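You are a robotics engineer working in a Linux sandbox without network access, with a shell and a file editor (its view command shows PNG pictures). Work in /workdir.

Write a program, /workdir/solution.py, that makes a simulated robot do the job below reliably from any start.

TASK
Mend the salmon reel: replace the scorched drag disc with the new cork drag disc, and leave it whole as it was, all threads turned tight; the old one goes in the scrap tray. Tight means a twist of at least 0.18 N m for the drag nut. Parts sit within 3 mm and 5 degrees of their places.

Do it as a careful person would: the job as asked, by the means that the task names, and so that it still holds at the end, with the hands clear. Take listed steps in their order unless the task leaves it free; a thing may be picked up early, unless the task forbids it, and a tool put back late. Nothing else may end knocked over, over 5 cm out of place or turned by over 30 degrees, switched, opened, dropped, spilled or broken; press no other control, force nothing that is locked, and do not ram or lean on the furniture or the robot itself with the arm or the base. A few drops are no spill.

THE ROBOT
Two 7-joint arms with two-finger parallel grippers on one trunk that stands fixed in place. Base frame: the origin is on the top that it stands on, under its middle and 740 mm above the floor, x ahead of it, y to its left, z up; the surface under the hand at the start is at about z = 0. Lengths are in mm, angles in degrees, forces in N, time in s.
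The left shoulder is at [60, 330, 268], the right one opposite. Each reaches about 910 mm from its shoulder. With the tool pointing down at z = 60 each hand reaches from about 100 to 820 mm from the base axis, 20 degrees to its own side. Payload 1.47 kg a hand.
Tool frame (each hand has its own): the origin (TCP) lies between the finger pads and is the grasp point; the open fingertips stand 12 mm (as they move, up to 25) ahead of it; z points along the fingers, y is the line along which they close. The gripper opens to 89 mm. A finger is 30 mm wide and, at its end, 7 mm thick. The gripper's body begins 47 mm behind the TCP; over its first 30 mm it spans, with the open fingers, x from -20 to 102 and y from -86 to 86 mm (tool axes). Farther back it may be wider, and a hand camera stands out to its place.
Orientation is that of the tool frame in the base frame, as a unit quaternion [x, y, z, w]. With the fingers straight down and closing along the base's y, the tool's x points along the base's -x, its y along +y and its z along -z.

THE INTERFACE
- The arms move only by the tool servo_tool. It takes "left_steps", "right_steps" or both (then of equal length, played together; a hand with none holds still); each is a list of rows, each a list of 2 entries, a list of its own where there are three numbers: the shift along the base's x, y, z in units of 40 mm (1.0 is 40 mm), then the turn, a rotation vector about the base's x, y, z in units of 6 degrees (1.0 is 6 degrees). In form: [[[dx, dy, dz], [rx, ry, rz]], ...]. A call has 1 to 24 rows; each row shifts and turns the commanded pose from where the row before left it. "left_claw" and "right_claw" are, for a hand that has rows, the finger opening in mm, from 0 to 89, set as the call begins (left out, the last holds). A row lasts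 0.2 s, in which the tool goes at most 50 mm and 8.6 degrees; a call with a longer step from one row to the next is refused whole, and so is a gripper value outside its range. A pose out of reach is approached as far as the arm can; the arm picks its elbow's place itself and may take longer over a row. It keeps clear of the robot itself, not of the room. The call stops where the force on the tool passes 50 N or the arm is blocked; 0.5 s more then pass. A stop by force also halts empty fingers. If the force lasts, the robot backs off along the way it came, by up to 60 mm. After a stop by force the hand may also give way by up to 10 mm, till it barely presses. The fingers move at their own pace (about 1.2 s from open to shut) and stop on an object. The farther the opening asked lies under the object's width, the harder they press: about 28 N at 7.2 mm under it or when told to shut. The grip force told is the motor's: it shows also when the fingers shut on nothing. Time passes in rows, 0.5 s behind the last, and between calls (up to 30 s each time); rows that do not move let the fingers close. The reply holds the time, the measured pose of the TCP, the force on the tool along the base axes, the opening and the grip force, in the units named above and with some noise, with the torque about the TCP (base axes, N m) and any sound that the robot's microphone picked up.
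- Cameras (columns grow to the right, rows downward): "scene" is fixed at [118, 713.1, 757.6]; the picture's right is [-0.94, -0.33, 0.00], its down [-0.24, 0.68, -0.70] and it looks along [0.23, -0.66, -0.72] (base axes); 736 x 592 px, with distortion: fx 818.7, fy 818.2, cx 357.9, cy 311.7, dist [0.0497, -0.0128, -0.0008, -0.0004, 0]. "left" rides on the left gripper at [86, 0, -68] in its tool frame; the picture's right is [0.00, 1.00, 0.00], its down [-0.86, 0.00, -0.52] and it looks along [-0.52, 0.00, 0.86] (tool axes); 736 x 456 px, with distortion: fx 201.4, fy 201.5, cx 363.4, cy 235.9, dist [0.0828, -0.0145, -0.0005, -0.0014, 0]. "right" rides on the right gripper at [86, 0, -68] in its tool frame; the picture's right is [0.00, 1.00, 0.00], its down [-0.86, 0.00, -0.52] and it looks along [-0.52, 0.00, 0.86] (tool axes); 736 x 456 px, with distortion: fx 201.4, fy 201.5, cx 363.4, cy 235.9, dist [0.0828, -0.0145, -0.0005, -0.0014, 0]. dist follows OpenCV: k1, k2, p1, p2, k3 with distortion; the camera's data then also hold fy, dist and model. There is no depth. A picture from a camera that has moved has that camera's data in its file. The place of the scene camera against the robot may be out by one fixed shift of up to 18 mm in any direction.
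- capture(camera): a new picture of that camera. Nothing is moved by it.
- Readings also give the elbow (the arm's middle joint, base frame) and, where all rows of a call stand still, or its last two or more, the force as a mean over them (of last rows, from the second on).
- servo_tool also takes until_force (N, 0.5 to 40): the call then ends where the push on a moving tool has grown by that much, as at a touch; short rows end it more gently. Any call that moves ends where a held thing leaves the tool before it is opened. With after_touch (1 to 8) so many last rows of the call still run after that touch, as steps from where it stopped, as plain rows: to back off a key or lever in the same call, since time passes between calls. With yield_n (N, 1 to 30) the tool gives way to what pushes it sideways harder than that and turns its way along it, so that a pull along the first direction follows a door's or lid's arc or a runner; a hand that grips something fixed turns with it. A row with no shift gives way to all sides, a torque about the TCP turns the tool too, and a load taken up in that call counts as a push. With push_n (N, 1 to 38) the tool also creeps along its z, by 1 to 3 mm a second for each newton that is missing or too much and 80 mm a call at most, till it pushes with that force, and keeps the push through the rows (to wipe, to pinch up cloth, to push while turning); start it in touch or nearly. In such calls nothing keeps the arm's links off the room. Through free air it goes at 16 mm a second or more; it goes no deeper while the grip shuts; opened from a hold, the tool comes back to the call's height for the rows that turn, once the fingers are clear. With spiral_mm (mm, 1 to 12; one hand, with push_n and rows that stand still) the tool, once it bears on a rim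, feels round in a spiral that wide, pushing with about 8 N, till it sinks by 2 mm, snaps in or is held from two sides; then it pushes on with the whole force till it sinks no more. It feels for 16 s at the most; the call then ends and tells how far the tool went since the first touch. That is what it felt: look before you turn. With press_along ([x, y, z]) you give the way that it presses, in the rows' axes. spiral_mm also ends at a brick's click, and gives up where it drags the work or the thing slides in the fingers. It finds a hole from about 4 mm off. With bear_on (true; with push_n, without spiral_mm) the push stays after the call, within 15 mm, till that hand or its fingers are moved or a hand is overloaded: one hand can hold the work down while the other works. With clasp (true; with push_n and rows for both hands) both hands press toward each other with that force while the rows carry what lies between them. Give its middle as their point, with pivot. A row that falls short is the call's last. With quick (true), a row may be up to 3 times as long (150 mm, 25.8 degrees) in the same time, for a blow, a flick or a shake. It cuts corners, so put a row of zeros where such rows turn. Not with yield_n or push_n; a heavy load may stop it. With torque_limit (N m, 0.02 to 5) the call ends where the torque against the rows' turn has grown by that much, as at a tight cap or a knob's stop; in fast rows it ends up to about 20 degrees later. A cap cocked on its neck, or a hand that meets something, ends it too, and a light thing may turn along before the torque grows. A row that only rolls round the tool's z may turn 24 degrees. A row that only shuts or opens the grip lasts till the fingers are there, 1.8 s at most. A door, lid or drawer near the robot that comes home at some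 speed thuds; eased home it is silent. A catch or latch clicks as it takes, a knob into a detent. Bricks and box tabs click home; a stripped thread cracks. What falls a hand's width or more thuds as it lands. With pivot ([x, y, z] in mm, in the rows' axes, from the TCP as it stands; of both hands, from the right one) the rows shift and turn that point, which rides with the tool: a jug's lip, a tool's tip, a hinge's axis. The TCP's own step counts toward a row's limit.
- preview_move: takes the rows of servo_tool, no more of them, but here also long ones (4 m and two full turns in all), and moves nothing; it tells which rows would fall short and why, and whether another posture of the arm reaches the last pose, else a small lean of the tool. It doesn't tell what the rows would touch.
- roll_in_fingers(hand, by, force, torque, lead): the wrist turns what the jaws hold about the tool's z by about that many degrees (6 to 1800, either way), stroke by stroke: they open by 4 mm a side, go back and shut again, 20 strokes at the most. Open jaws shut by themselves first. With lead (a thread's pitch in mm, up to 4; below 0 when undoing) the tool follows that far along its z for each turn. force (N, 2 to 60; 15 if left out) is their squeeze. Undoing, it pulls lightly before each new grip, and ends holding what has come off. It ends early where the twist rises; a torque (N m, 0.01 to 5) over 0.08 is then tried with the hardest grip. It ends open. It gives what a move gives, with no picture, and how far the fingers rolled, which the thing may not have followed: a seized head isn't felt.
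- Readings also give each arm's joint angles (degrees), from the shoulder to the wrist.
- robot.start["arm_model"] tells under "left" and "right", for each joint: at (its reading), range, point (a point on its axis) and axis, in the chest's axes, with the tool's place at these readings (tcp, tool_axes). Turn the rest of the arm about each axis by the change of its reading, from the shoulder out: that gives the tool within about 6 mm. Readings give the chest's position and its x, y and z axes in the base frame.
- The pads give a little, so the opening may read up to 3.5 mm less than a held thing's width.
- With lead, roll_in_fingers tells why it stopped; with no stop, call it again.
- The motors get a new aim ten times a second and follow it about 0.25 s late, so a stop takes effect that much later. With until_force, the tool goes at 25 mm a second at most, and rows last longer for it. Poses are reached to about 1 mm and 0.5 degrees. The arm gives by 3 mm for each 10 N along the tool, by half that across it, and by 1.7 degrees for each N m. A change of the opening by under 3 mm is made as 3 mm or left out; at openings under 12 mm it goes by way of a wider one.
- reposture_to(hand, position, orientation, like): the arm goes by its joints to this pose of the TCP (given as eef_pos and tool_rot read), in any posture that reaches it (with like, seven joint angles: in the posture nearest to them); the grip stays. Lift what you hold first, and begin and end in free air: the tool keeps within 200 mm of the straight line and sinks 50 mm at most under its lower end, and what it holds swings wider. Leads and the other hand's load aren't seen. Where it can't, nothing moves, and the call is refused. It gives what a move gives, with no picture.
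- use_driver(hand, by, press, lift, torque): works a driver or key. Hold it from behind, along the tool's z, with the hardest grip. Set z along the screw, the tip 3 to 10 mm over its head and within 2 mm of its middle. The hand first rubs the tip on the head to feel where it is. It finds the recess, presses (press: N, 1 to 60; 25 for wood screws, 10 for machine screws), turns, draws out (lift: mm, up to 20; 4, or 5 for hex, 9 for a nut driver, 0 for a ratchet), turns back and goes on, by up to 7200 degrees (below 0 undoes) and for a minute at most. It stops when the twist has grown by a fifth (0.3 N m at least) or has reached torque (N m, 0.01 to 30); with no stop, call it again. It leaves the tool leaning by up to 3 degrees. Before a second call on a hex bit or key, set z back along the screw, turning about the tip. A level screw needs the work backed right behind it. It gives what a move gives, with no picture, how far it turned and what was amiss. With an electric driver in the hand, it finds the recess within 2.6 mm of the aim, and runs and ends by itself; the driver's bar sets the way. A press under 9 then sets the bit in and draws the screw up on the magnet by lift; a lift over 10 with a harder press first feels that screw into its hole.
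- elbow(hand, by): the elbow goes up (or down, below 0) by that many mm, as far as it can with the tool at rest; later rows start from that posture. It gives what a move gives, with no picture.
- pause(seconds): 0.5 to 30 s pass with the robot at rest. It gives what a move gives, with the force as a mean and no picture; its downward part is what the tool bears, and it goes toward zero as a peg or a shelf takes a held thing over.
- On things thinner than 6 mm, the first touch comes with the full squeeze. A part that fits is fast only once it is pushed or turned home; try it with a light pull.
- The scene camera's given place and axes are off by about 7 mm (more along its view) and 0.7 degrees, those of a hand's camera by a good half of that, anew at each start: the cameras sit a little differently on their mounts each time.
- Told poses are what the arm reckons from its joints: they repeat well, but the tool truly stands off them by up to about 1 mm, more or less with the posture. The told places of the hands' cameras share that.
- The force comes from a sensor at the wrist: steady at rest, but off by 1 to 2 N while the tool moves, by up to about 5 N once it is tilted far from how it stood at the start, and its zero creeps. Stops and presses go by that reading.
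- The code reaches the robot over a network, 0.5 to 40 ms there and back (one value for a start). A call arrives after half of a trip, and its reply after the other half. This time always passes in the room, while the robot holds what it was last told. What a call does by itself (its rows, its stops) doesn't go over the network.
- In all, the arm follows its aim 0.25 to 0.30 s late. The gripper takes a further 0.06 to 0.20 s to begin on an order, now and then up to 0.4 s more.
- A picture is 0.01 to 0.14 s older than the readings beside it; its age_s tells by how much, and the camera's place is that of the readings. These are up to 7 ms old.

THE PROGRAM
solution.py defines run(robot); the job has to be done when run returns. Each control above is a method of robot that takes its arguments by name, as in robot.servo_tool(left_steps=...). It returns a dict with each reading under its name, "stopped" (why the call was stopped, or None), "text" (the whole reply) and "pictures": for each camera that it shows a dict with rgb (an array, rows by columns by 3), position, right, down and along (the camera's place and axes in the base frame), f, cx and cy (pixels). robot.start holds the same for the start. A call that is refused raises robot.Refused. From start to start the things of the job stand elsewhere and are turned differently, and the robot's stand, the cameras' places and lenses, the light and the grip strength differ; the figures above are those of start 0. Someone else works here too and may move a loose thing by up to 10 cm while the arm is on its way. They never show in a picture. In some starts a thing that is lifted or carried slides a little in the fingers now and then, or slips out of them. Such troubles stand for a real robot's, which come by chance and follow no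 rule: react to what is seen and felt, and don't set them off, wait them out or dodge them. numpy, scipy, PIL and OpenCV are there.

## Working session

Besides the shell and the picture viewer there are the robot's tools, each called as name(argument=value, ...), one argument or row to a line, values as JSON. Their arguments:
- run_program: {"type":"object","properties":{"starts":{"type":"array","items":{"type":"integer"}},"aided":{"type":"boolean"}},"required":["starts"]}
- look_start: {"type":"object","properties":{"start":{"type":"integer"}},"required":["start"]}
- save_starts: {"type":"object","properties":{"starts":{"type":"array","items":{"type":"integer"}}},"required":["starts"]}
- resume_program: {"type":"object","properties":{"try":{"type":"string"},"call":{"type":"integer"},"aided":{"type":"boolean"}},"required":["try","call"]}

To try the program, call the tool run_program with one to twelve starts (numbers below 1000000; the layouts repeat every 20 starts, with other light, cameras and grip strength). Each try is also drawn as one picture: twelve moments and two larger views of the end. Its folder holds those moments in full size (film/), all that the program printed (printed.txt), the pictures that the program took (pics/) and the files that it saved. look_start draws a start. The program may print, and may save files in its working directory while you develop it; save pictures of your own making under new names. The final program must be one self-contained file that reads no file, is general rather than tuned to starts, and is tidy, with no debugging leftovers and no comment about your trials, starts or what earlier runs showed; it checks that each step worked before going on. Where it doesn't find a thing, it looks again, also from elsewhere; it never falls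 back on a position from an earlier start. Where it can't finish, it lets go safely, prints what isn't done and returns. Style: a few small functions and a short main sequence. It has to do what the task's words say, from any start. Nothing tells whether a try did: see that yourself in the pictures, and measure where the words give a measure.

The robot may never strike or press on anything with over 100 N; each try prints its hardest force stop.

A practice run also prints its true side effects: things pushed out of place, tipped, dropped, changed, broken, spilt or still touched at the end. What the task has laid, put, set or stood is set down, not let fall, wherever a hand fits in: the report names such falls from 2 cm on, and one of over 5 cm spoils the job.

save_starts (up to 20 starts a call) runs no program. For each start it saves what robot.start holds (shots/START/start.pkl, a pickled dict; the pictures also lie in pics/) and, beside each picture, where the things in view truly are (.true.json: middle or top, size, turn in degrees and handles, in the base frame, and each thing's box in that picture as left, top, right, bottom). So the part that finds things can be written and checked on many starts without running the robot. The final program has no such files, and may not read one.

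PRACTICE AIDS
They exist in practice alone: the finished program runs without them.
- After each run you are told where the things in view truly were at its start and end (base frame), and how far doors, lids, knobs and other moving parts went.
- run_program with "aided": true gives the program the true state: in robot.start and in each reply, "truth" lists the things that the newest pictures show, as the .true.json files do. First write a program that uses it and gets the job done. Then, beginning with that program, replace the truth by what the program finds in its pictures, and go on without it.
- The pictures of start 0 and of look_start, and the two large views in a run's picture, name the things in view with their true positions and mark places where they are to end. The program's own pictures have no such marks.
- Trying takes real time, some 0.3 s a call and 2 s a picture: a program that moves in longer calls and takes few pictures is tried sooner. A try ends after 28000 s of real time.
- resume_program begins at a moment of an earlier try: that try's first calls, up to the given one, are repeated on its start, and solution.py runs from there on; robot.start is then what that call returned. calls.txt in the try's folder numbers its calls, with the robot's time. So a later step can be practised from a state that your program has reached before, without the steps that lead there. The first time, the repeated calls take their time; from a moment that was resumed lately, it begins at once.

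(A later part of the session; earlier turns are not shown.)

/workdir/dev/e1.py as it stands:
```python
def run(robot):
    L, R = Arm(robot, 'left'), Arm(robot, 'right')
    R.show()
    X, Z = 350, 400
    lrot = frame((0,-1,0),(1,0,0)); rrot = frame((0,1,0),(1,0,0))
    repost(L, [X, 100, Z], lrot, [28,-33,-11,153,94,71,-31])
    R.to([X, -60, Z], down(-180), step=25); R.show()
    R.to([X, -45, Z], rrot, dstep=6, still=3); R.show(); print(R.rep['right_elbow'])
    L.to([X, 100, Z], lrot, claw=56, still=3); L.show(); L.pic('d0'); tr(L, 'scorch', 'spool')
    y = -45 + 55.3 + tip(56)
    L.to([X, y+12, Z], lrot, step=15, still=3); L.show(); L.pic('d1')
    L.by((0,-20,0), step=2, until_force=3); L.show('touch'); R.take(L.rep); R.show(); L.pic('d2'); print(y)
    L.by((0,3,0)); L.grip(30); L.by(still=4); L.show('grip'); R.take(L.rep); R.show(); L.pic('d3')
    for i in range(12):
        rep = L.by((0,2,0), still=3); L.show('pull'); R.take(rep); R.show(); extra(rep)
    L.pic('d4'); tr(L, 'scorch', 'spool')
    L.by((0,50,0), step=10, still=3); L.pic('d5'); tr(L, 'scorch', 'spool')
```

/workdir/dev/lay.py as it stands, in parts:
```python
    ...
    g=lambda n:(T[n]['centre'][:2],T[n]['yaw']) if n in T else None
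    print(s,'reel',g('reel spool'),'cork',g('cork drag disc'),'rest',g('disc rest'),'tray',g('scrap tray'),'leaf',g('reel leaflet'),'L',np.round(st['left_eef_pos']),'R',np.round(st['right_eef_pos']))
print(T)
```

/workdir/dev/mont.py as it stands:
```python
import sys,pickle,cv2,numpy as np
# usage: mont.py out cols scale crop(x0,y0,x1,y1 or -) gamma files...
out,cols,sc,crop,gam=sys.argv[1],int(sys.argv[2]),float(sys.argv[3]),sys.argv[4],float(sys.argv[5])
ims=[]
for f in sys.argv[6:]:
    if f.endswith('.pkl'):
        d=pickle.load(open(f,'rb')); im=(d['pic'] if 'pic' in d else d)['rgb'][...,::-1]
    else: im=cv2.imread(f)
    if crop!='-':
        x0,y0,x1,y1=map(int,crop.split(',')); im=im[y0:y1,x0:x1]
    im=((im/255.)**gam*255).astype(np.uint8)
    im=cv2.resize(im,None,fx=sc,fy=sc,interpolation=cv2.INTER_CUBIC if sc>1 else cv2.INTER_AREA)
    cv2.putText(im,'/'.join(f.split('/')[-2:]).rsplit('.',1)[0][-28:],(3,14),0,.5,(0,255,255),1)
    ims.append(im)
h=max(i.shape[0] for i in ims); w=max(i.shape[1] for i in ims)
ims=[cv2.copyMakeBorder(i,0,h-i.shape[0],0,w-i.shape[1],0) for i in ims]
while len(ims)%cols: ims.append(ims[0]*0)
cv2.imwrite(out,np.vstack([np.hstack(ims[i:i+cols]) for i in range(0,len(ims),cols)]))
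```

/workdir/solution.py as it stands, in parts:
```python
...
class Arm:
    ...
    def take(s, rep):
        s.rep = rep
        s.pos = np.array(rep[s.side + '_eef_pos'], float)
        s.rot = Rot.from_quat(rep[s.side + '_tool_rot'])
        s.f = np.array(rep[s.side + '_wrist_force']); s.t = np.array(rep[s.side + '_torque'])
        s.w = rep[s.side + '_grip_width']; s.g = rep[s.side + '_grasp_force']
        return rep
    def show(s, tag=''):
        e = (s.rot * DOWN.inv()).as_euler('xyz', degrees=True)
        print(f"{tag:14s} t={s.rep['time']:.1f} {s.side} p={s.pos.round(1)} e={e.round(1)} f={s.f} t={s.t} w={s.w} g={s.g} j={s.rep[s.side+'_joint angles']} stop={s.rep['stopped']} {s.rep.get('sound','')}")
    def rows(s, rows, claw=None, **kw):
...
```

```bash
cd /workdir; cut -c1-330 runs/011_start13/printed.txt; python3 dev/mont.py dev/a.png 2 1 - 0.8 runs/011_start13/h*.pkl
```

```text
repost         t=5.8 left p=[289.8 660.1 399.9] e=[  -0.2   -0.2 -124.9] f=[-0.1  0.   0. ] t=[-0.01 -0.02  0.  ] w=88.8 g=0.0 j=[-20.8, -15.2, -28.3, 102.2, -7.3, 91.3, 6.7] stop=None 
   elbow [21.1, 342.0, 562.8]
repost         t=9.4 right p=[ 289.5 -660.1  399.8] e=[  0.1   0.1 124.9] f=[0.  0.1 0.2] t=[-0.01  0.02  0.01] w=88.8 g=0.2 j=[-22.1, -15.1, -27.3, 102.4, -7.0, 91.1, 6.4] stop=None 
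   elbow [22.2, -340.0, 563.0]
repost         t=11.6 left p=[400.3 331.  400.1] e=[  -0.1    0.1 -179.9] f=[ 0.2 -0.2 -0.1] t=[0.03 0.02 0.01] w=88.8 g=0.1 j=[1.6, -24.8, -1.3, 112.6, -0.6, 92.2, 0.6] stop=None 
   elbow [-15.0, 332.9, 556.1]
{'stopped': None, 'text': "left hand would fall short: row 3 (row 3: the arm would meet the robot's body; short by 103.0 mm and 0.0 degrees; another posture of the arm reaches the last pose)", 'left hand would fall short': "row 3 (row 3: the arm would meet the robot's body; short by 103.0 mm and 0.0 degrees; another posture of t
L 180 285 -21 180 left hand would fall short: row 3 (row 3: the arm would meet the robot's body; short by 103.0 mm and 0.0 degrees; another posture of the arm reaches the last pose)
L 114 107 -76 180 every row is in reach
L 97 211 -73 180 left hand would fall short: row 3 (row 3: the arm would meet the robot's body; short by 106.0 mm and 0.0 degrees; another posture of the arm reaches the last pose)
L 65 188 -88 180 left hand would fall short: row 3 (row 3: joint 2, 4 at its end (1 is at the shoulder); short by 58.0 mm and 0.0 degrees; another posture of the arm reaches the last pose)
L 190 267 -26 180 left hand would fall short: row 3 (row 3: joint 2, 4 at its end (1 is at the shoulder); short by 55.0 mm and 0.0 degrees; another posture of the arm reaches the last pose)
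L 235 441 32 180 every row is in reach
L 78 217 -81 180 left hand would fall short: row 3 (row 3: the arm would meet the robot's body; short by 180.0 mm and 0.0 degrees; no clear posture reaches the last pose from here; it does with the tool turned by [15.0, 2.0, 0.0] degrees about the base axes)
L 256 280 -14 180 every row is in reach
L 167 272 -28 180 left hand would fall short: row 3 (row 3: the arm would meet the robot's body; short by 170.0 mm and 0.0 degrees; no clear posture reaches the last pose from here; it does with the tool turned by [-4.0, 14.0, 0.0] degrees about the base axes)
L 201 325 -2 180 left hand would fall short: row 3 (row 3: joint 2, 4 at its end (1 is at the shoulder); short by 58.0 mm and 0.0 degrees; another posture of the arm reaches the last pose)
L 215 408 27 180 every row is in reach
repost         t=13.0 left p=[288.7 662.4 400.2] e=[   0.1   -0.1 -125. ] f=[0.1 0.2 0. ] t=[-0.02  0.03  0.01] w=88.8 g=0.1 j=[-21.7, -14.9, -28.1, 102.0, -6.8, 91.2, 5.9] stop=None 
   elbow [22.1, 342.0, 563.1]
repost         t=16.1 right p=[300.9  -0.6 399.9] e=[   0.    -0.3 -135.1] f=[ 0.1  0.  -0.2] t=[0.   0.01 0.  ] w=88.8 g=0.2 j=[53.9, -11.8, 0.0, 101.2, 0.0, 90.8, 9.0] stop=None 
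   elbow [55.0, -337.0, 566.0]
R 279 315 -4 right hand would fall short: row 2, 3 (row 2: the arm is stretched; short by 84.0 mm and 0.0 degrees; another posture of the arm reaches the last pose)
R 180 285 -21 right hand would fall short: row 2, 3 (row 2: the arm is stretched; short by 28.0 mm and 0.0 degrees; no clear posture reaches the last pose from here; it does with the tool turned by [-6.0, 14.0, 0.0] degrees about the base axes)
R 187 292 -17 right hand would fall short: row 2, 3 (row 2: the arm is stretched; short by 35.0 mm and 0.0 degrees; no clear posture reaches the last pose from here; it does with the tool turned by [-7.0, 13.0, 0.0] degrees about the base axes)
R 114 107 -76 every row is in reach
R 118 171 -70 right hand would fall short: row 3 (row 3: the arm would meet the other arm; short by 290.0 mm and 0.0 degrees; no clear posture reaches the last pose from here; it does with the tool turned by [5.0, -14.0, 0.0] degrees about the base axes)
R 97 211 -73 right hand would fall short: row 2, 3 (row 2: the arm would meet the other arm; short by 20.0 mm and 0.0 degrees; no clear posture reaches the last pose from here; it does with the tool turned by [14.0, 4.0, 0.0] degrees about the base axes)
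R 193 204 -43 every row is in reach
R 65 188 -88 right hand would fall short: row 2, 3 (row 2: the arm would meet the other arm; short by 11.0 mm and 0.0 degrees; no clear posture reaches the last pose from here; it does with the tool turned by [10.0, 11.0, 0.0] degrees about the base axes)
R 231 158 -45 every row is in reach
R 190 267 -26 right hand would fall short: row 2, 3 (row 2: the arm is stretched; short by 10.0 mm and 0.0 degrees; no clear posture reaches the last pose from here; it does with the tool turned by [-14.0, 7.0, 0.0] degrees about the base axes)
R 215 408 27 right hand would fall short: row 2, 3 (row 2: the arm is stretched; short by 167.0 mm and 0.0 degrees; no clear posture reaches the last pose from here; it does with the tool turned by [27.0, 14.0, 0.0] degrees about the base axes)
R 235 441 32 right hand would fall short: row 2, 3 (row 2: the arm is stretched; short by 204.0 mm and 0.0 degrees; no clear posture reaches the last pose from here; it does with the tool turned by [29.0, -7.0, 0.0] degrees about the base axes)
R 193 263 -27 right hand would fall short: row 3 (row 3: the arm would meet the other arm; short by 163.0 mm and 0.0 degrees; another posture of the arm reaches the last pose)
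R 78 217 -81 right hand would fall short: row 2, 3 (row 2: the arm would meet the other arm; short by 39.0 mm and 0.0 degrees; no clear posture reaches the last pose from here; it does with the tool turned by [15.0, 2.0, 0.0] degrees about the base axes)
R 134 201 -60 right hand would fall short: row 3 (row 3: the arm would meet the other arm; short by 305.0 mm and 0.0 degrees; no clear posture reaches the last pose from here; it does with the tool turned by [-7.0, 13.0, 0.0] degrees about the base axes)
R 256 280 -14 right hand would fall short: row 2, 3 (row 2: the arm is stretched; short by 42.0 mm and 0.0 degrees; another posture of the arm reaches the last pose)
R 216 323 -3 right hand would fall short: row 2, 3 (row 2: the arm is stretched; short by 77.0 mm and 0.0 degrees; another posture of the arm reaches the last pose)
R 167 272 -28 right hand would fall short: row 2, 3 (row 2: the arm is stretched; short by 10.0 mm and 0.0 degrees; no clear posture reaches the last pose from here; it does with the tool turned by [-4.0, 14.0, 0.0] degrees about the base axes)
R 178 285 -21 right hand would fall short: row 2, 3 (row 2: the arm is stretched; short by 27.0 mm and 0.0 degrees; no clear posture reaches the last pose from here; it does with the tool turned by [-6.0, 14.0, 0.0] degrees about the base axes)
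R 201 325 -2 right hand would fall short: row 2, 3 (row 2: the arm is stretched; short by 77.0 mm and 0.0 degrees; no clear posture reaches the last pose from here; it does with the tool turned by [15.0, -1.0, 0.0] degrees about the base axes)
```

View /workdir/runs/011_start13/film.png

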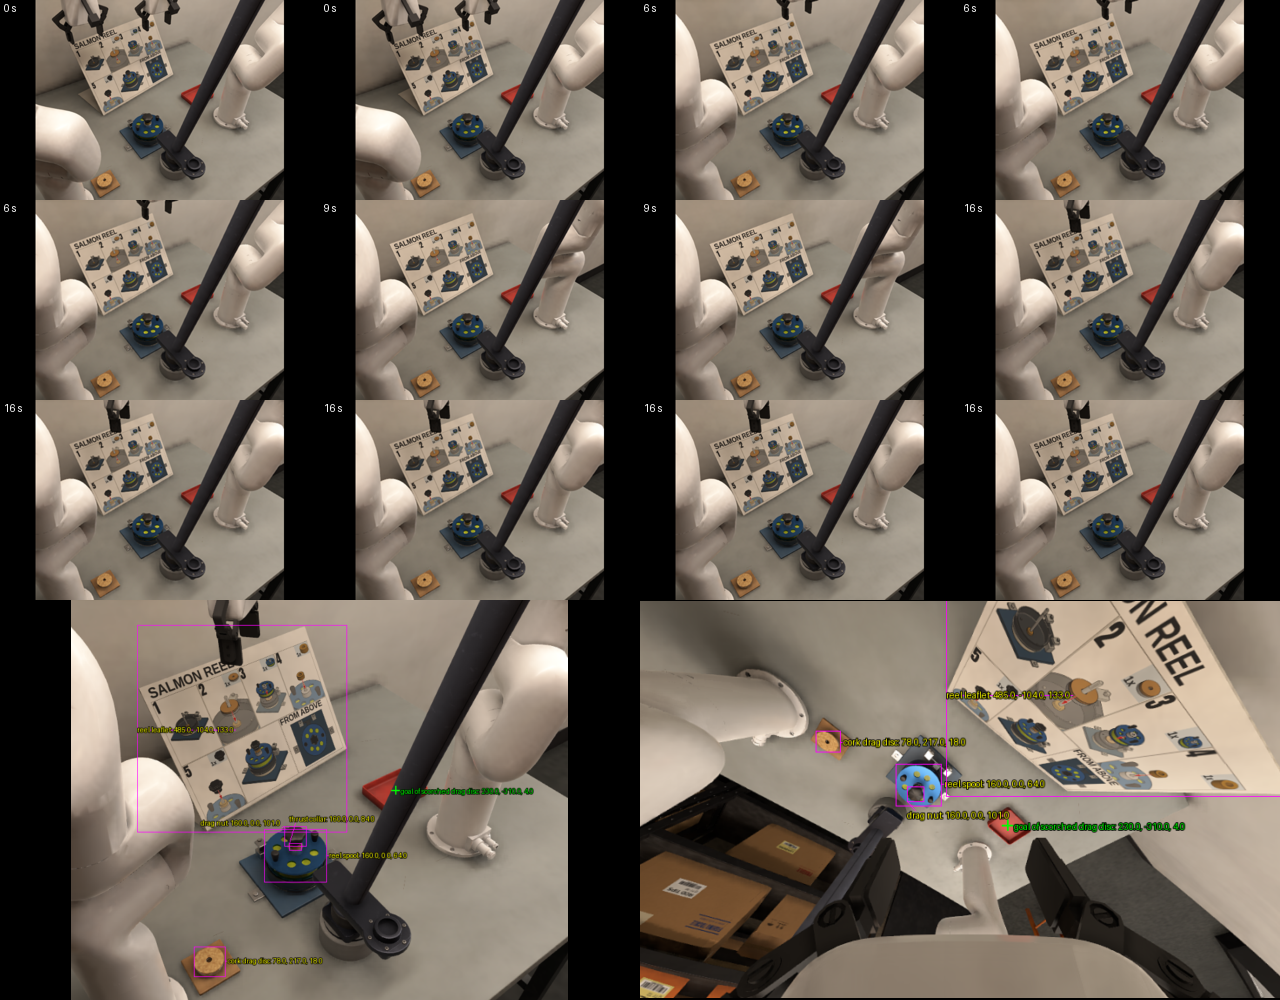

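```bash
cd /workdir; cat > dev/orth.py <<'E'
import pickle,numpy as np,cv2,json,glob
def project(p,P):
    d=P-np.array(p['position']); z=d@np.array(p['along']); zz=np.maximum(z,1e-3)
    x=d@np.array(p['right'])/zz; y=d@np.array(p['down'])/zz
    k1,k2,p1,p2,k3=p['dist']; r2=x*x+y*y; k=1+k1*r2+k2*r2**2+k3*r2**3
    u=p['cx']+p['f']*(x*k+2*p1*x*y+p2*(r2+2*x*x)); v=p['cy']+p['fy']*(y*k+p1*(r2+2*y*y)+2*p2*x*y)
    bad=(z<1)|(r2>4.5); u[bad]=-1; v[bad]=-1
    return u.astype('f4'),v.astype('f4')
xs=np.arange(900,-300,-4.); ys=np.arange(1000,-1000,-4.)
P=np.stack(np.broadcast_arrays(xs[:,None],ys[None],0.),-1)
out=[]
for s in range(20):
    st=pickle.load(open(f'shots/{s}/start.pkl','rb'))
    a,b=[cv2.remap(st['pictures'][c]['rgb'],*project(st['pictures'][c],P),cv2.INTER_LINEAR) for c in ('left','right')]
    im=np.where((ys>(st['left_eef_pos'][1]+st['right_eef_pos'][1])/2)[None,:,None],a,b)[...,::-1].copy()
    for y in (-600,-300,0,300,600):
        for x in (0,300,600): cv2.circle(im,(int((1000-y)/4),int((900-x)/4)),2,(0,0,255),-1)
    cv2.putText(im,str(s),(5,20),0,.7,(0,255,255),2)
    out.append(im)
    T={}
    for f in glob.glob(f'shots/{s}/pics/*.true.json'):
        for t in json.load(open(f))['things']: T[t['name']]=t
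    c=np.array(T['reel spool']['centre'][:2]); L=T['reel leaflet']; a=np.radians(L['yaw']); e=np.array([np.cos(a),np.sin(a)]); n=np.array([-e[1],e[0]])
    def dist(p):
        d=p-np.array(L['centre'][:2]); return np.hypot(max(0,abs(d@e)-210),max(0,abs(d@n)-96.5))
    print(s,[int(dist(c+np.array(o))) for o in [(0,0),(70,-310),(30,-135),(45,-195),(70,-170),(0,-170)]],int(dist(np.array(T['cork drag disc']['centre'][:2]))))
cv2.imwrite('dev/a.png',np.vstack([np.hstack(out[i:i+4]) for i in range(0,20,4)]))
E
python3 dev/orth.py
```

```text
0 [129, 142, 76, 61, 31, 101] 148
1 [193, 78, 136, 109, 89, 158] 310
2 [180, 155, 150, 135, 110, 180] 204
3 [216, 214, 215, 213, 183, 251] 337
4 [192, 199, 183, 178, 149, 218] 200
5 [203, 245, 169, 178, 144, 208] 330
6 [241, 127, 190, 166, 145, 214] 232
7 [180, 200, 121, 126, 91, 157] 371
8 [183, 235, 175, 177, 144, 211] 130
9 [182, 168, 169, 161, 133, 203] 239
10 [213, 200, 207, 203, 174, 243] 160
11 [143, 181, 115, 112, 79, 148] 66
12 [180, 257, 153, 175, 139, 196] 296
13 [208, 187, 199, 194, 165, 234] 307
14 [147, 235, 111, 141, 106, 155] 223
15 [201, 94, 155, 133, 111, 180] 286
16 [214, 166, 194, 183, 156, 226] 255
17 [198, 161, 138, 118, 93, 162] 301
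18 [131, 183, 118, 116, 84, 152] 132
19 [214, 155, 189, 176, 150, 220] 226
```

View /workdir/dev/a.png

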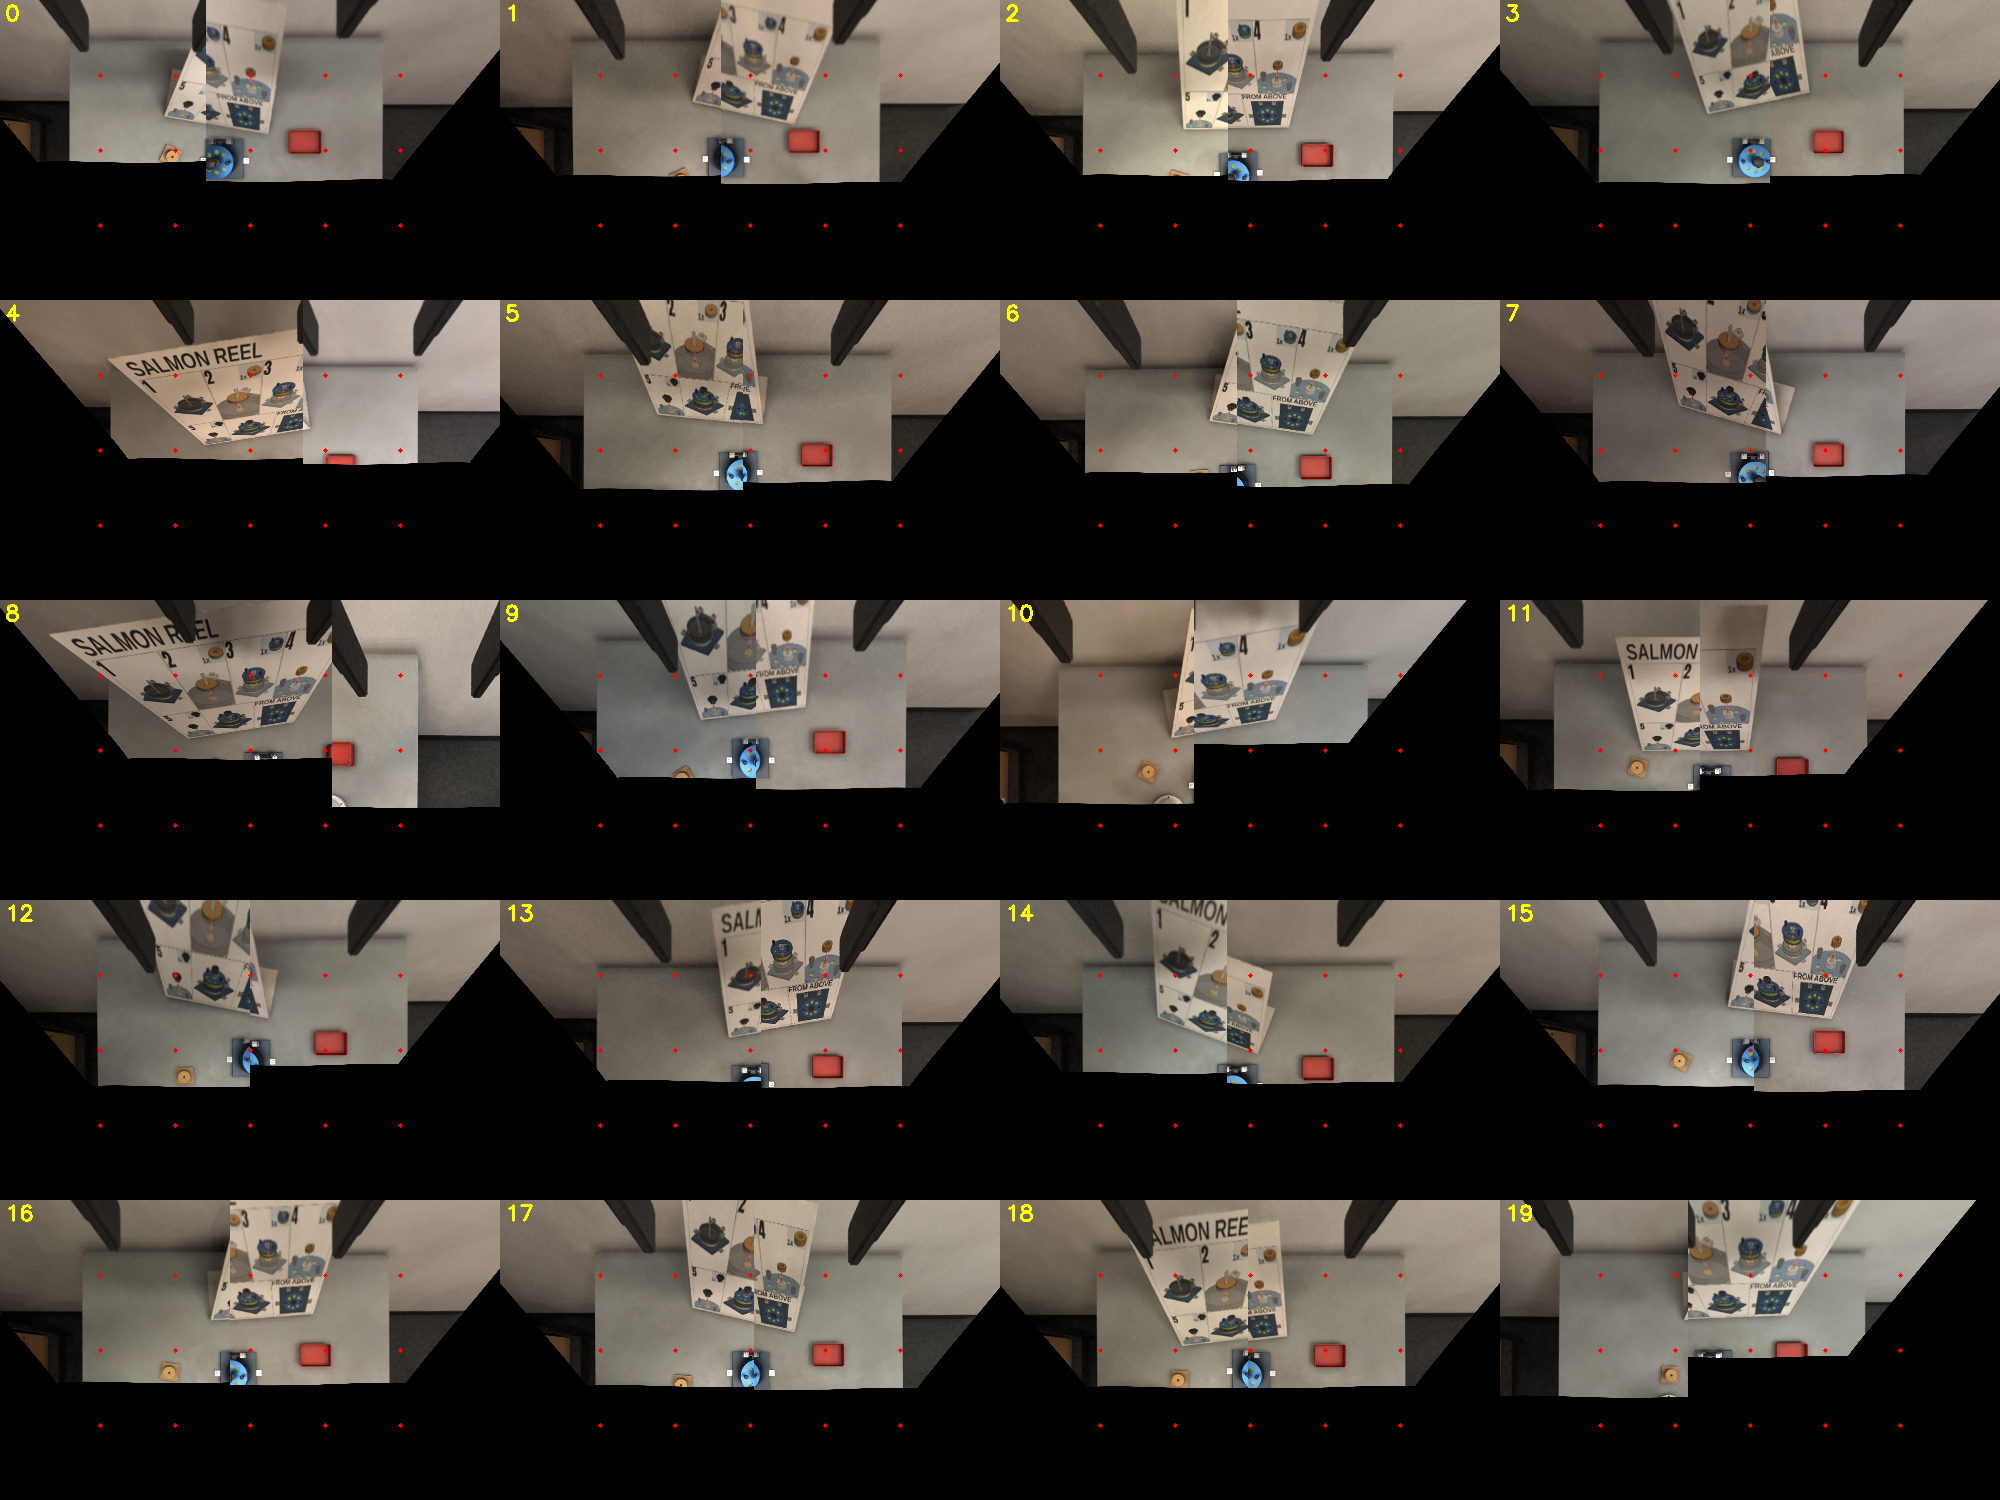

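```bash
cd /workdir; cat > dev/m1.py <<'E'
import numpy as np, cv2, pickle
from scipy.spatial.transform import Rotation as Rot
np.set_printoptions(suppress=True)
UP = np.array([0., 0, 1])
class Trouble(Exception): pass
def hand(yaw, lean=0.):
    return Rot.from_euler('ZYX', [yaw, lean, 180], degrees=True)
def at(xy, z): return np.array([xy[0], xy[1], z], float)
def tip(w): return np.sqrt(55**2 - (w / 2 - 9)**2) - 30
class Arm:
    def __init__(s, robot, side):
        s.robot, s.side = robot, side
        s.sign = 1 if side == 'left' else -1
        s.base = np.array([60., 330. * s.sign]); s.n = 0
        s.read(robot.start)
    def read(s, rep):
        s.rep = rep
        s.pos = np.array(rep[s.side + '_eef_pos'], float)
        s.rot = Rot.from_quat(rep[s.side + '_tool_rot'])
        s.force = np.array(rep[s.side + '_wrist_force']); s.torque = np.array(rep[s.side + '_torque'])
        s.width = rep[s.side + '_grip_width']; s.joints = np.array(rep[s.side + '_joint angles'])
        return rep['stopped']
    def show(s, tag=''):
        e = s.rot.as_euler('ZYX', degrees=True)
        print(f"{tag:10s} t={s.rep['time']:.1f} {s.side[0]} p={s.pos.round(1)} e={e.round(1)} f={s.force} t={s.torque} w={s.width} j={s.joints.round().astype(int)} stop={s.rep['stopped']}")
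        for l in s.rep['text'].split('\n'):
            if l and not l.startswith(('left_', 'right_', 'chest', 'time')): print('      >', l[:300])
    def by(s, shift=(0,0,0), turn=(0,0,0), step=40., swing=8., rest=0, claw=None, **kw):
        shift, turn = np.array(shift, float), np.array(turn, float)
        n = int(max(1, np.ceil(np.linalg.norm(shift) / step), np.ceil(np.linalg.norm(turn) / swing)))
        rows = [[(shift / n / 40).tolist(), (turn / n / 6).tolist()]] * n + [[[0,0,0],[0,0,0]]] * rest
        if claw is not None: kw[s.side + '_claw'] = float(claw)
        for i in range(0, len(rows), 24):
            stop = s.read(s.robot.servo_tool(**{s.side + '_steps': rows[i:i+24]}, **kw))
            if stop: return stop
    def to(s, pos, rot=None, **kw):
        rot = s.rot if rot is None else rot
        r = s.by(pos - s.pos, (rot * s.rot.inv()).as_rotvec(degrees=True), **kw)
        if np.linalg.norm(pos - s.pos) > 3 and 'until_force' not in kw: s.show(f'SHORT {pos}')
        return r
    def grip(s, w): s.by(claw=w)
    def heading(s, p):
        d = p[:2] - s.base
        return np.degrees(np.arctan2(d[1], d[0]))
    def facing(s, p):
        d = np.linalg.norm(p[:2] - s.base)
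        if d < 175: return hand(s.heading(p), np.degrees(np.arcsin((200 - d) / 247)))
        if d > 670: return hand(s.heading(p), np.degrees(np.arcsin((660 - d) / 247)))
        return hand(-90 * s.sign)
    def posture(s, pos, rot, like=None):
        if like is None:
            h = s.heading(pos); yaw = rot.as_euler('ZYX', degrees=True)[0]
            like = [-s.sign * h, -20, 0, 110, 0, 90, s.sign * ((yaw - h + 180) % 360 - 180)]
        s.read(s.robot.reposture_to(hand=s.side, position=[float(x) for x in pos], orientation=rot.as_quat().tolist(), like=[float(x) for x in like]))
        s.show('posture')
    def pic(s, name):
        rep = s.robot.capture(camera=s.side); s.read(rep); s.n += 1
        pickle.dump({'pic': rep['pictures'][s.side], 'pos': s.pos, 'rot': s.rot.as_quat(), 'w': s.width, 'truth': rep.get('truth')}, open(f'{s.side[0]}{s.n:02d}_{name}.pkl', 'wb'))
        for t in rep.get('truth') or []:
            if 'centre' in t:
                c = np.array(t['centre'])
                if 'leaflet' not in t['name'] and (t['name'] not in T or np.abs(T[t['name']] - c).max() > 0.5): print('      truth', t['name'], c, t['yaw'], t['tilt'])
                T[t['name']] = c
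T = {}
def touch(A, d, force=3, step=2.):
    return A.by(d, step=step, until_force=force)
def over(A, p, z=170, rot=None, **kw):
    rot = A.facing(p) if rot is None else rot
    if A.pos[2] < z - 5: A.to(at(A.pos, z))
    A.to(at(p, A.pos[2]), rot, **kw)
    A.to(at(p, z), rot, rest=1)
def calib(A, c):
    h = A.heading(c)
    for k, (dy, off, z) in enumerate([(0, 0, 190), (-100, 60, 170), (0, 86, 160), (100, 60, 170)]):
        r = hand(h + dy); p = at(c, z) - off * r.apply([1, 0, 0])
        if k == 0: over(A, c, z, r)
        else: A.to(p, r, rest=2)
        A.show('cal'); A.pic('cal')
def unscrew(R, c):
    h = R.heading(c)
    over(R, c, 150, hand(h - 140), claw=50)
    R.to(at(c, 130)); R.to(at(c, 122), step=3, until_force=4); R.to(at(c, 122), rest=1); R.show('at nut')
    z = 122
    for i in range(15):
        R.grip(20); R.by(rest=2); R.show('grip')
        z0 = R.pos[2]
        if i == 0:
            for k in range(6):
                R.by(turn=(0, 0, 5), rest=2); R.show('break')
            R.by(turn=(0, 0, 250), swing=23, push_n=4, press_along=[0, 0, 1])
        else:
            R.by(turn=(0, 0, 280), swing=23.5, push_n=4, press_along=[0, 0, 1])
        R.show('stroke')
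        if R.pos[2] - z0 > 5: break
        z += 0.97
        R.grip(48); R.by(turn=(0, 0, -280), swing=23.5); R.to(at(c, z), hand(h - 140))
    R.to(at(c, 170)); R.by(turn=(0, 0, -100), swing=23); R.pic('nut_held')
def put_down(A, spot, z, name, opening):
    over(A, spot, 170); A.to(at(spot, z + 12)); touch(A, -25 * UP); A.show('set ' + name)
    A.grip(opening); A.to(at(spot, 120)); A.pic('set_' + name)
def fetch(A, name, tname, z, w):
    over(A, T[tname], 170, claw=w + 16); A.pic('far_' + name)
    p = T[tname]; r = A.facing(p)
    if abs(r.as_euler('ZYX', degrees=True)[1]) < 1:
        A.to(at(p, 120) - 86 * r.apply([1, 0, 0]), r, rest=2); A.pic('top_' + name)
    p = T[tname]; r = A.facing(p); ax = r.apply([0, 0, 1])
    g = at(p, z) - (tip(w) * ax)
    A.to(g + 60 * UP, r, rest=2); A.pic('near_' + name); A.show('near')
    A.to(g + 25 * UP, r); A.to(g, r, step=4, until_force=4); A.to(g, r, rest=1); A.show('at ' + name); A.pic('at_' + name)
    A.grip(w - 12); A.by(rest=2); A.show('grip'); A.pic('grip_' + name)
    A.to(at(A.pos, 170)); A.pic('held_' + name)
    return A.rot.inv().apply(at(p, z) - g)
def put_on(A, c, off, drop, seat, name, w, rot):
    """off: point between the fingertips in tool axes, which is `drop` above the underside of the part"""
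    over(A, c, 180, rot); o = rot.apply(off)
    A.to(at(c, 101 + 8 + drop) - o, rot, rest=2); A.pic('over_' + name); A.show('over')
    goal = at(c, seat + drop) - o
    for k in range(6):
        stop = touch(A, (goal[2] - 4 - A.pos[2]) * UP, 4, 3); A.by(rest=2); A.show('touch %.1f' % (A.pos[2] - goal[2]))
        if A.pos[2] - goal[2] < 2.5: break
        A.by(rest=2, push_n=8, spiral_mm=4, press_along=[0, 0, -1]); A.show('spiral %.1f' % (A.pos[2] - goal[2]))
    A.pic('on_' + name)
    if name != 'nut':
        A.grip(w + 12); A.to(at(A.pos, 170), step=20); A.pic('left_' + name)
def run(robot):
    L, R = Arm(robot, 'left'), Arm(robot, 'right')
    L.to(at(L.pos, 400)); R.to(at(R.pos, 400))
    R.posture(np.array([300., -400, 380]), hand(0)); R.pic('survey')
    L.posture(np.array([250., 150, 380]), hand(-45)); L.pic('survey')
    c = T['reel spool']
    calib(L, c); L.to(at(L.pos, 380)); L.posture(np.array([300., 400, 380]), hand(0)); L.pic('wait')
    calib(R, c)
    unscrew(R, c)
    x = max(c[0] + 70, 290)
    put_down(R, np.array([x + 70, c[1] - 480]), 33, 'nut', 52)
    over(R, c, 170, claw=38); R.pic('collar_on'); R.to(at(c, 125)); R.to(at(c, 106.5), step=4, until_force=4); R.to(at(c, 106.5), rest=1)
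    R.grip(10); R.by(rest=2); R.show('grip'); touch(R, 25 * UP, 10, 5); R.to(at(c, 170)); R.pic('collar_held')
    put_down(R, np.array([x + 70, c[1] - 550]), 27, 'collar', 38)
    over(R, c, 170, claw=44); R.pic('spool_on'); R.to(at(c, 115)); R.to(at(c, 95), step=4, until_force=4); R.to(at(c, 95), rest=1)
    R.grip(15); R.by(rest=2); R.show('grip'); touch(R, 68 * UP, 15, 5); R.show('lifted'); R.pic('spool_held')
    R.to(at(c, 400)); R.pic('frame')
    R.to(np.array([350., -60, 400]), hand(0), step=25)
    rr = Rot.from_matrix(np.c_[[1, 0, 0], [0, 0, -1], [0, 1, 0]]); lr = Rot.from_matrix(np.c_[[1, 0, 0], [0, 0, 1], [0, -1, 0]])
    R.to(np.array([350., -45, 400]), rr, swing=6); R.show('tug')
    L.posture(np.array([350., 100, 400]), lr, [28, -33, -11, 153, 94, 71, -31])
    L.to(np.array([350., 100, 400]), lr, claw=58, rest=1); L.pic('under')
    L.to(np.array([350., 45, 400]), lr); touch(L, [0, -20, 0]); L.show('touch')
    L.by((0, 3, 0)); L.grip(30); L.by(rest=2); L.show('grip'); L.pic('old_grip')
    touch(L, [0, 15, 0], 20); L.to(np.array([350., 150, 400]), lr); L.show('pulled'); L.pic('old_held')
    R.read(L.rep); R.to(np.array([350., -60, 400]), hand(0), swing=6); R.show('back')
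    spot = np.array([x - 40, c[1] - 500])
    R.to(at(spot, 400), hand(90), step=30)
    put_down(R, spot, 54, 'spool', 44); R.to(np.array([330., -600, 380]), hand(0)); R.show('wait')
    L.posture(np.array([300., 150, 400]), hand(-90)); L.pic('frame')
    t = T['scrap tray']
    over(L, t, 200); L.pic('tray'); L.show('tray'); t = T['scrap tray']
    over(L, t, 60); touch(L, -40 * UP); L.show('tray'); L.grip(52); L.to(at(L.pos, 200)); L.pic('tray_full')
    L.to(at(L.pos, 330)); L.to(at(c, 330), hand(-90)); L.show('back')
    off = fetch(L, 'cork', 'cork drag disc', 14, 46)
    lean = L.rot.as_euler('ZYX', degrees=True)[1]
    put_on(L, c, off, 1, 32, 'cork', 46, hand(-90, lean))
    L.to(at(L.pos, 380)); L.posture(np.array([300., 400, 380]), hand(0))
    R.to(at(spot, 380), hand(90))
    off = fetch(R, 'spool', 'reel spool', 29.5, 28)
    put_on(R, c, off, 29.5, 41, 'spool', 28, hand(90))
    off = fetch(R, 'collar', 'thrust collar', 1.5, 22)
    put_on(R, c, off, 1.5, 80, 'collar', 22, hand(90))
    off = fetch(R, 'nut', 'drag nut', 9, 36)
    put_on(R, c, off, 9, 98, 'nut', 36, hand(R.heading(c) + 140))
    h = R.heading(c)
    for i in range(14):
        stop = R.by(turn=(0, 0, -280), swing=12, push_n=4, torque_limit=0.1); R.show('screw')
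        if stop:
            for k in range(12):
                R.by(turn=(0, 0, -3), rest=2); R.show('tight')
                if abs(R.torque[2]) > 0.27: break
            break
        z = R.pos[2]
        R.grip(48); R.by(turn=(0, 0, 280), swing=23.5); R.to(at(c, z + 1), hand(h + 140)); R.grip(20)
    R.grip(55); R.to(at(c, 200)); R.pic('end')
E
cp dev/m1.py solution.py
```

```text
(no output)
```

run_program(
  starts=[13],
  aided=true,
)

```text
start 13: the program crashed; ended at 5 s after 4 calls; force stops 0; side effects: none; picture: runs/012_start13/film.png
truly, at the start (base frame, mm): cork drag disc middle [78.0, 217.0, 18.0], turned -90.0 degrees; reel spool middle [160.0, 0.0, 64.0], turned -90.0 degrees; thrust collar middle [160.0, 0.0, 84.0], turned -90.0 degrees; drag nut middle [160.0, 0.0, 101.0], turned -90.0 degrees; reel scrap top [230.0, -310.0, 4.0], turned -90.0 degrees; reel leaflet middle [485.0, -104.0, 133.0], turned -81.0 degrees; scrap tray middle [230.0, -310.0, 11.0], turned -90.0 degrees
truly, at the end (base frame, mm): cork drag disc middle [78.0, 217.0, 18.0], turned -90.0 degrees; reel spool middle [160.0, 0.0, 64.0], turned -90.0 degrees; thrust collar middle [160.0, 0.0, 84.0], turned -90.0 degrees; drag nut middle [160.0, 0.0, 101.0], turned -90.0 degrees; reel scrap top [230.0, -310.0, 4.0], turned -90.0 degrees; reel leaflet middle [485.0, -104.0, 133.0], turned -81.0 degrees; scrap tray middle [230.0, -310.0, 11.0], turned -90.0 degrees
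posture    t=5.2 r p=[ 300.  -400.3  379.7] e=[  -0.1    0.  -179.9] f=[0.2 0.2 0. ] t=[-0.02  0.03  0.  ] w=88.8 j=[-16 -43   0 128   0  95 -16] stop=None
Traceback (most recent call last):
  File "solution.py", line 128, in run
    R.posture(np.array([300., -400, 380]), hand(0)); R.pic('survey')
                                                     ~~~~~^^^^^^^^^^
  File "solution.py", line 57, in pic
    rep = s.robot.capture(camera=s.side); s.read(rep); s.n += 1
                                          ~~~~~~^^^^^
  File "solution.py", line 18, in read
    s.pos = np.array(rep[s.side + '_eef_pos'], float)
                     ~~~^^^^^^^^^^^^^^^^^^^^^
KeyError: 'right_eef_pos'
```

```bash
cd /workdir; sed -i 's/rep = s.robot.capture(camera=s.side); s.read(rep); s.n += 1/rep = s.robot.capture(camera=s.side); s.n += 1/' dev/m1.py; cp dev/m1.py solution.py
```

```text
(no output)
```

run_program(
  starts=[13],
  aided=true,
)

```text
start 13: the program ran to its end; ended at 505 s after 324 calls; force stops 0; side effects: none; picture: runs/013_start13/film.png
truly, at the start (base frame, mm): cork drag disc middle [78.0, 217.0, 18.0], turned -90.0 degrees; reel spool middle [160.0, 0.0, 64.0], turned -90.0 degrees; thrust collar middle [160.0, 0.0, 84.0], turned -90.0 degrees; drag nut middle [160.0, 0.0, 101.0], turned -90.0 degrees; reel scrap top [230.0, -310.0, 4.0], turned -90.0 degrees; reel leaflet middle [485.0, -104.0, 133.0], turned -81.0 degrees; scrap tray middle [230.0, -310.0, 11.0], turned -90.0 degrees
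truly, at the end (base frame, mm): cork drag disc middle [160.0, 0.0, 37.0], turned -99.0 degrees; reel spool middle [160.0, 0.0, 65.0], turned -90.0 degrees; thrust collar middle [160.0, 0.0, 84.0], turned -90.0 degrees; drag nut middle [160.0, 0.0, 101.0], turned 13.0 degrees; scorched drag disc middle [230.0, -310.0, 9.0], turned 90.0 degrees; reel scrap top [230.0, -310.0, 4.0], turned -90.0 degrees; disc rest middle [78.0, 217.0, 7.0], turned -90.0 degrees; reel leaflet middle [485.0, -104.0, 133.0], turned -81.0 degrees; scrap tray middle [230.0, -310.0, 11.0], turned -90.0 degrees
.03] w=34.7 j=[ 48 -17  26 151  10  45 133] stop=None
      > right joints allow a turn about the tool's z of: [80.0, -320.0]
screw      t=449.3 r p=[160.    0.4 129.5] e=[ -67.4    0.1 -179.9] f=[-3.1  0.3  3.2] t=[-0.03  0.03  0.04] w=36.1 j=[ 41 -18  33 150  14  46 130] stop=None
      > right joints allow a turn about the tool's z of: [80.0, -320.0]
screw      t=461.2 r p=[160.2  -0.3 130.2] e=[-67.2   0.  180. ] f=[-0.7 -0.7  3.8] t=[-0.05  0.    0.03] w=35.6 j=[ 36 -20  38 150  16  47 127] stop=None
      > right joints allow a turn about the tool's z of: [80.0, -320.0]
screw      t=473.4 r p=[160.    0.2 130.1] e=[-67.4  -0.1 179.9] f=[-0.5 -1.4  3.3] t=[0.02 0.02 0.03] w=35.2 j=[ 33 -20  41 150  18  47 127] stop=None
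      > right joints allow a turn about the tool's z of: [80.0, -320.0]
screw      t=486.8 r p=[159.9   0.2 130.1] e=[ -66.9   -0.1 -179.9] f=[-0.7 -1.1  3.8] t=[-0.07  0.2   0.  ] w=36.1 j=[ 28 -22  46 150  21  48 124] stop=None
      > right joints allow a turn about the tool's z of: [80.0, -320.0]
screw      t=497.6 r p=[159.6  -0.5 130.1] e=[  32.6   -0.2 -179.8] f=[0.2 0.6 0.6] t=[-0.02  0.01 -0.11] w=35.6 j=[ 42 -18  32 151  13  46  30] stop=stopped in row 16 (right hand): the torque grew by the amount asked; the commanded pose is now the measured one
      > right joints allow a turn about the tool's z of: [180.0, -220.0]
      > stopped in row 16 (right hand): the torque grew by the amount asked; the commanded pose is now the measured one
tight      t=498.8 r p=[159.6  -0.4 130.1] e=[  30.1   -0.2 -179.8] f=[0.3 0.6 0. ] t=[-0.03  0.02  0.14] w=35.6 j=[ 42 -19  32 151  14  46  33] stop=None
      > right joints allow a turn about the tool's z of: [180.0, -220.0]
tight      t=499.9 r p=[159.6  -0.4 130.1] e=[  27.4   -0.2 -179.8] f=[-0.2  0.1  0.2] t=[-0.06 -0.02  0.16] w=35.6 j=[ 41 -19  33 151  14  46  35] stop=None
      > right joints allow a turn about the tool's z of: [170.0, -220.0]
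tight      t=501.1 r p=[159.5  -0.4 130.1] e=[  24.2   -0.2 -179.8] f=[0.  0.3 0.1] t=[0.05 0.03 0.21] w=35.6 j=[ 40 -19  33 151  14  46  38] stop=None
      > right joints allow a turn about the tool's z of: [170.0, -230.0]
tight      t=502.3 r p=[159.5  -0.4 130.1] e=[  21.7   -0.2 -179.8] f=[ 0.2 -0.2  0.1] t=[0.02 0.   0.3 ] w=35.6 j=[ 40 -19  34 151  14  46  40] stop=None
      > right joints allow a turn about the tool's z of: [170.0, -230.0]
      truth thrust collar [160.   0.  84.] -90.0 0
      truth drag nut [160.   0. 101.] 13.0 0
```

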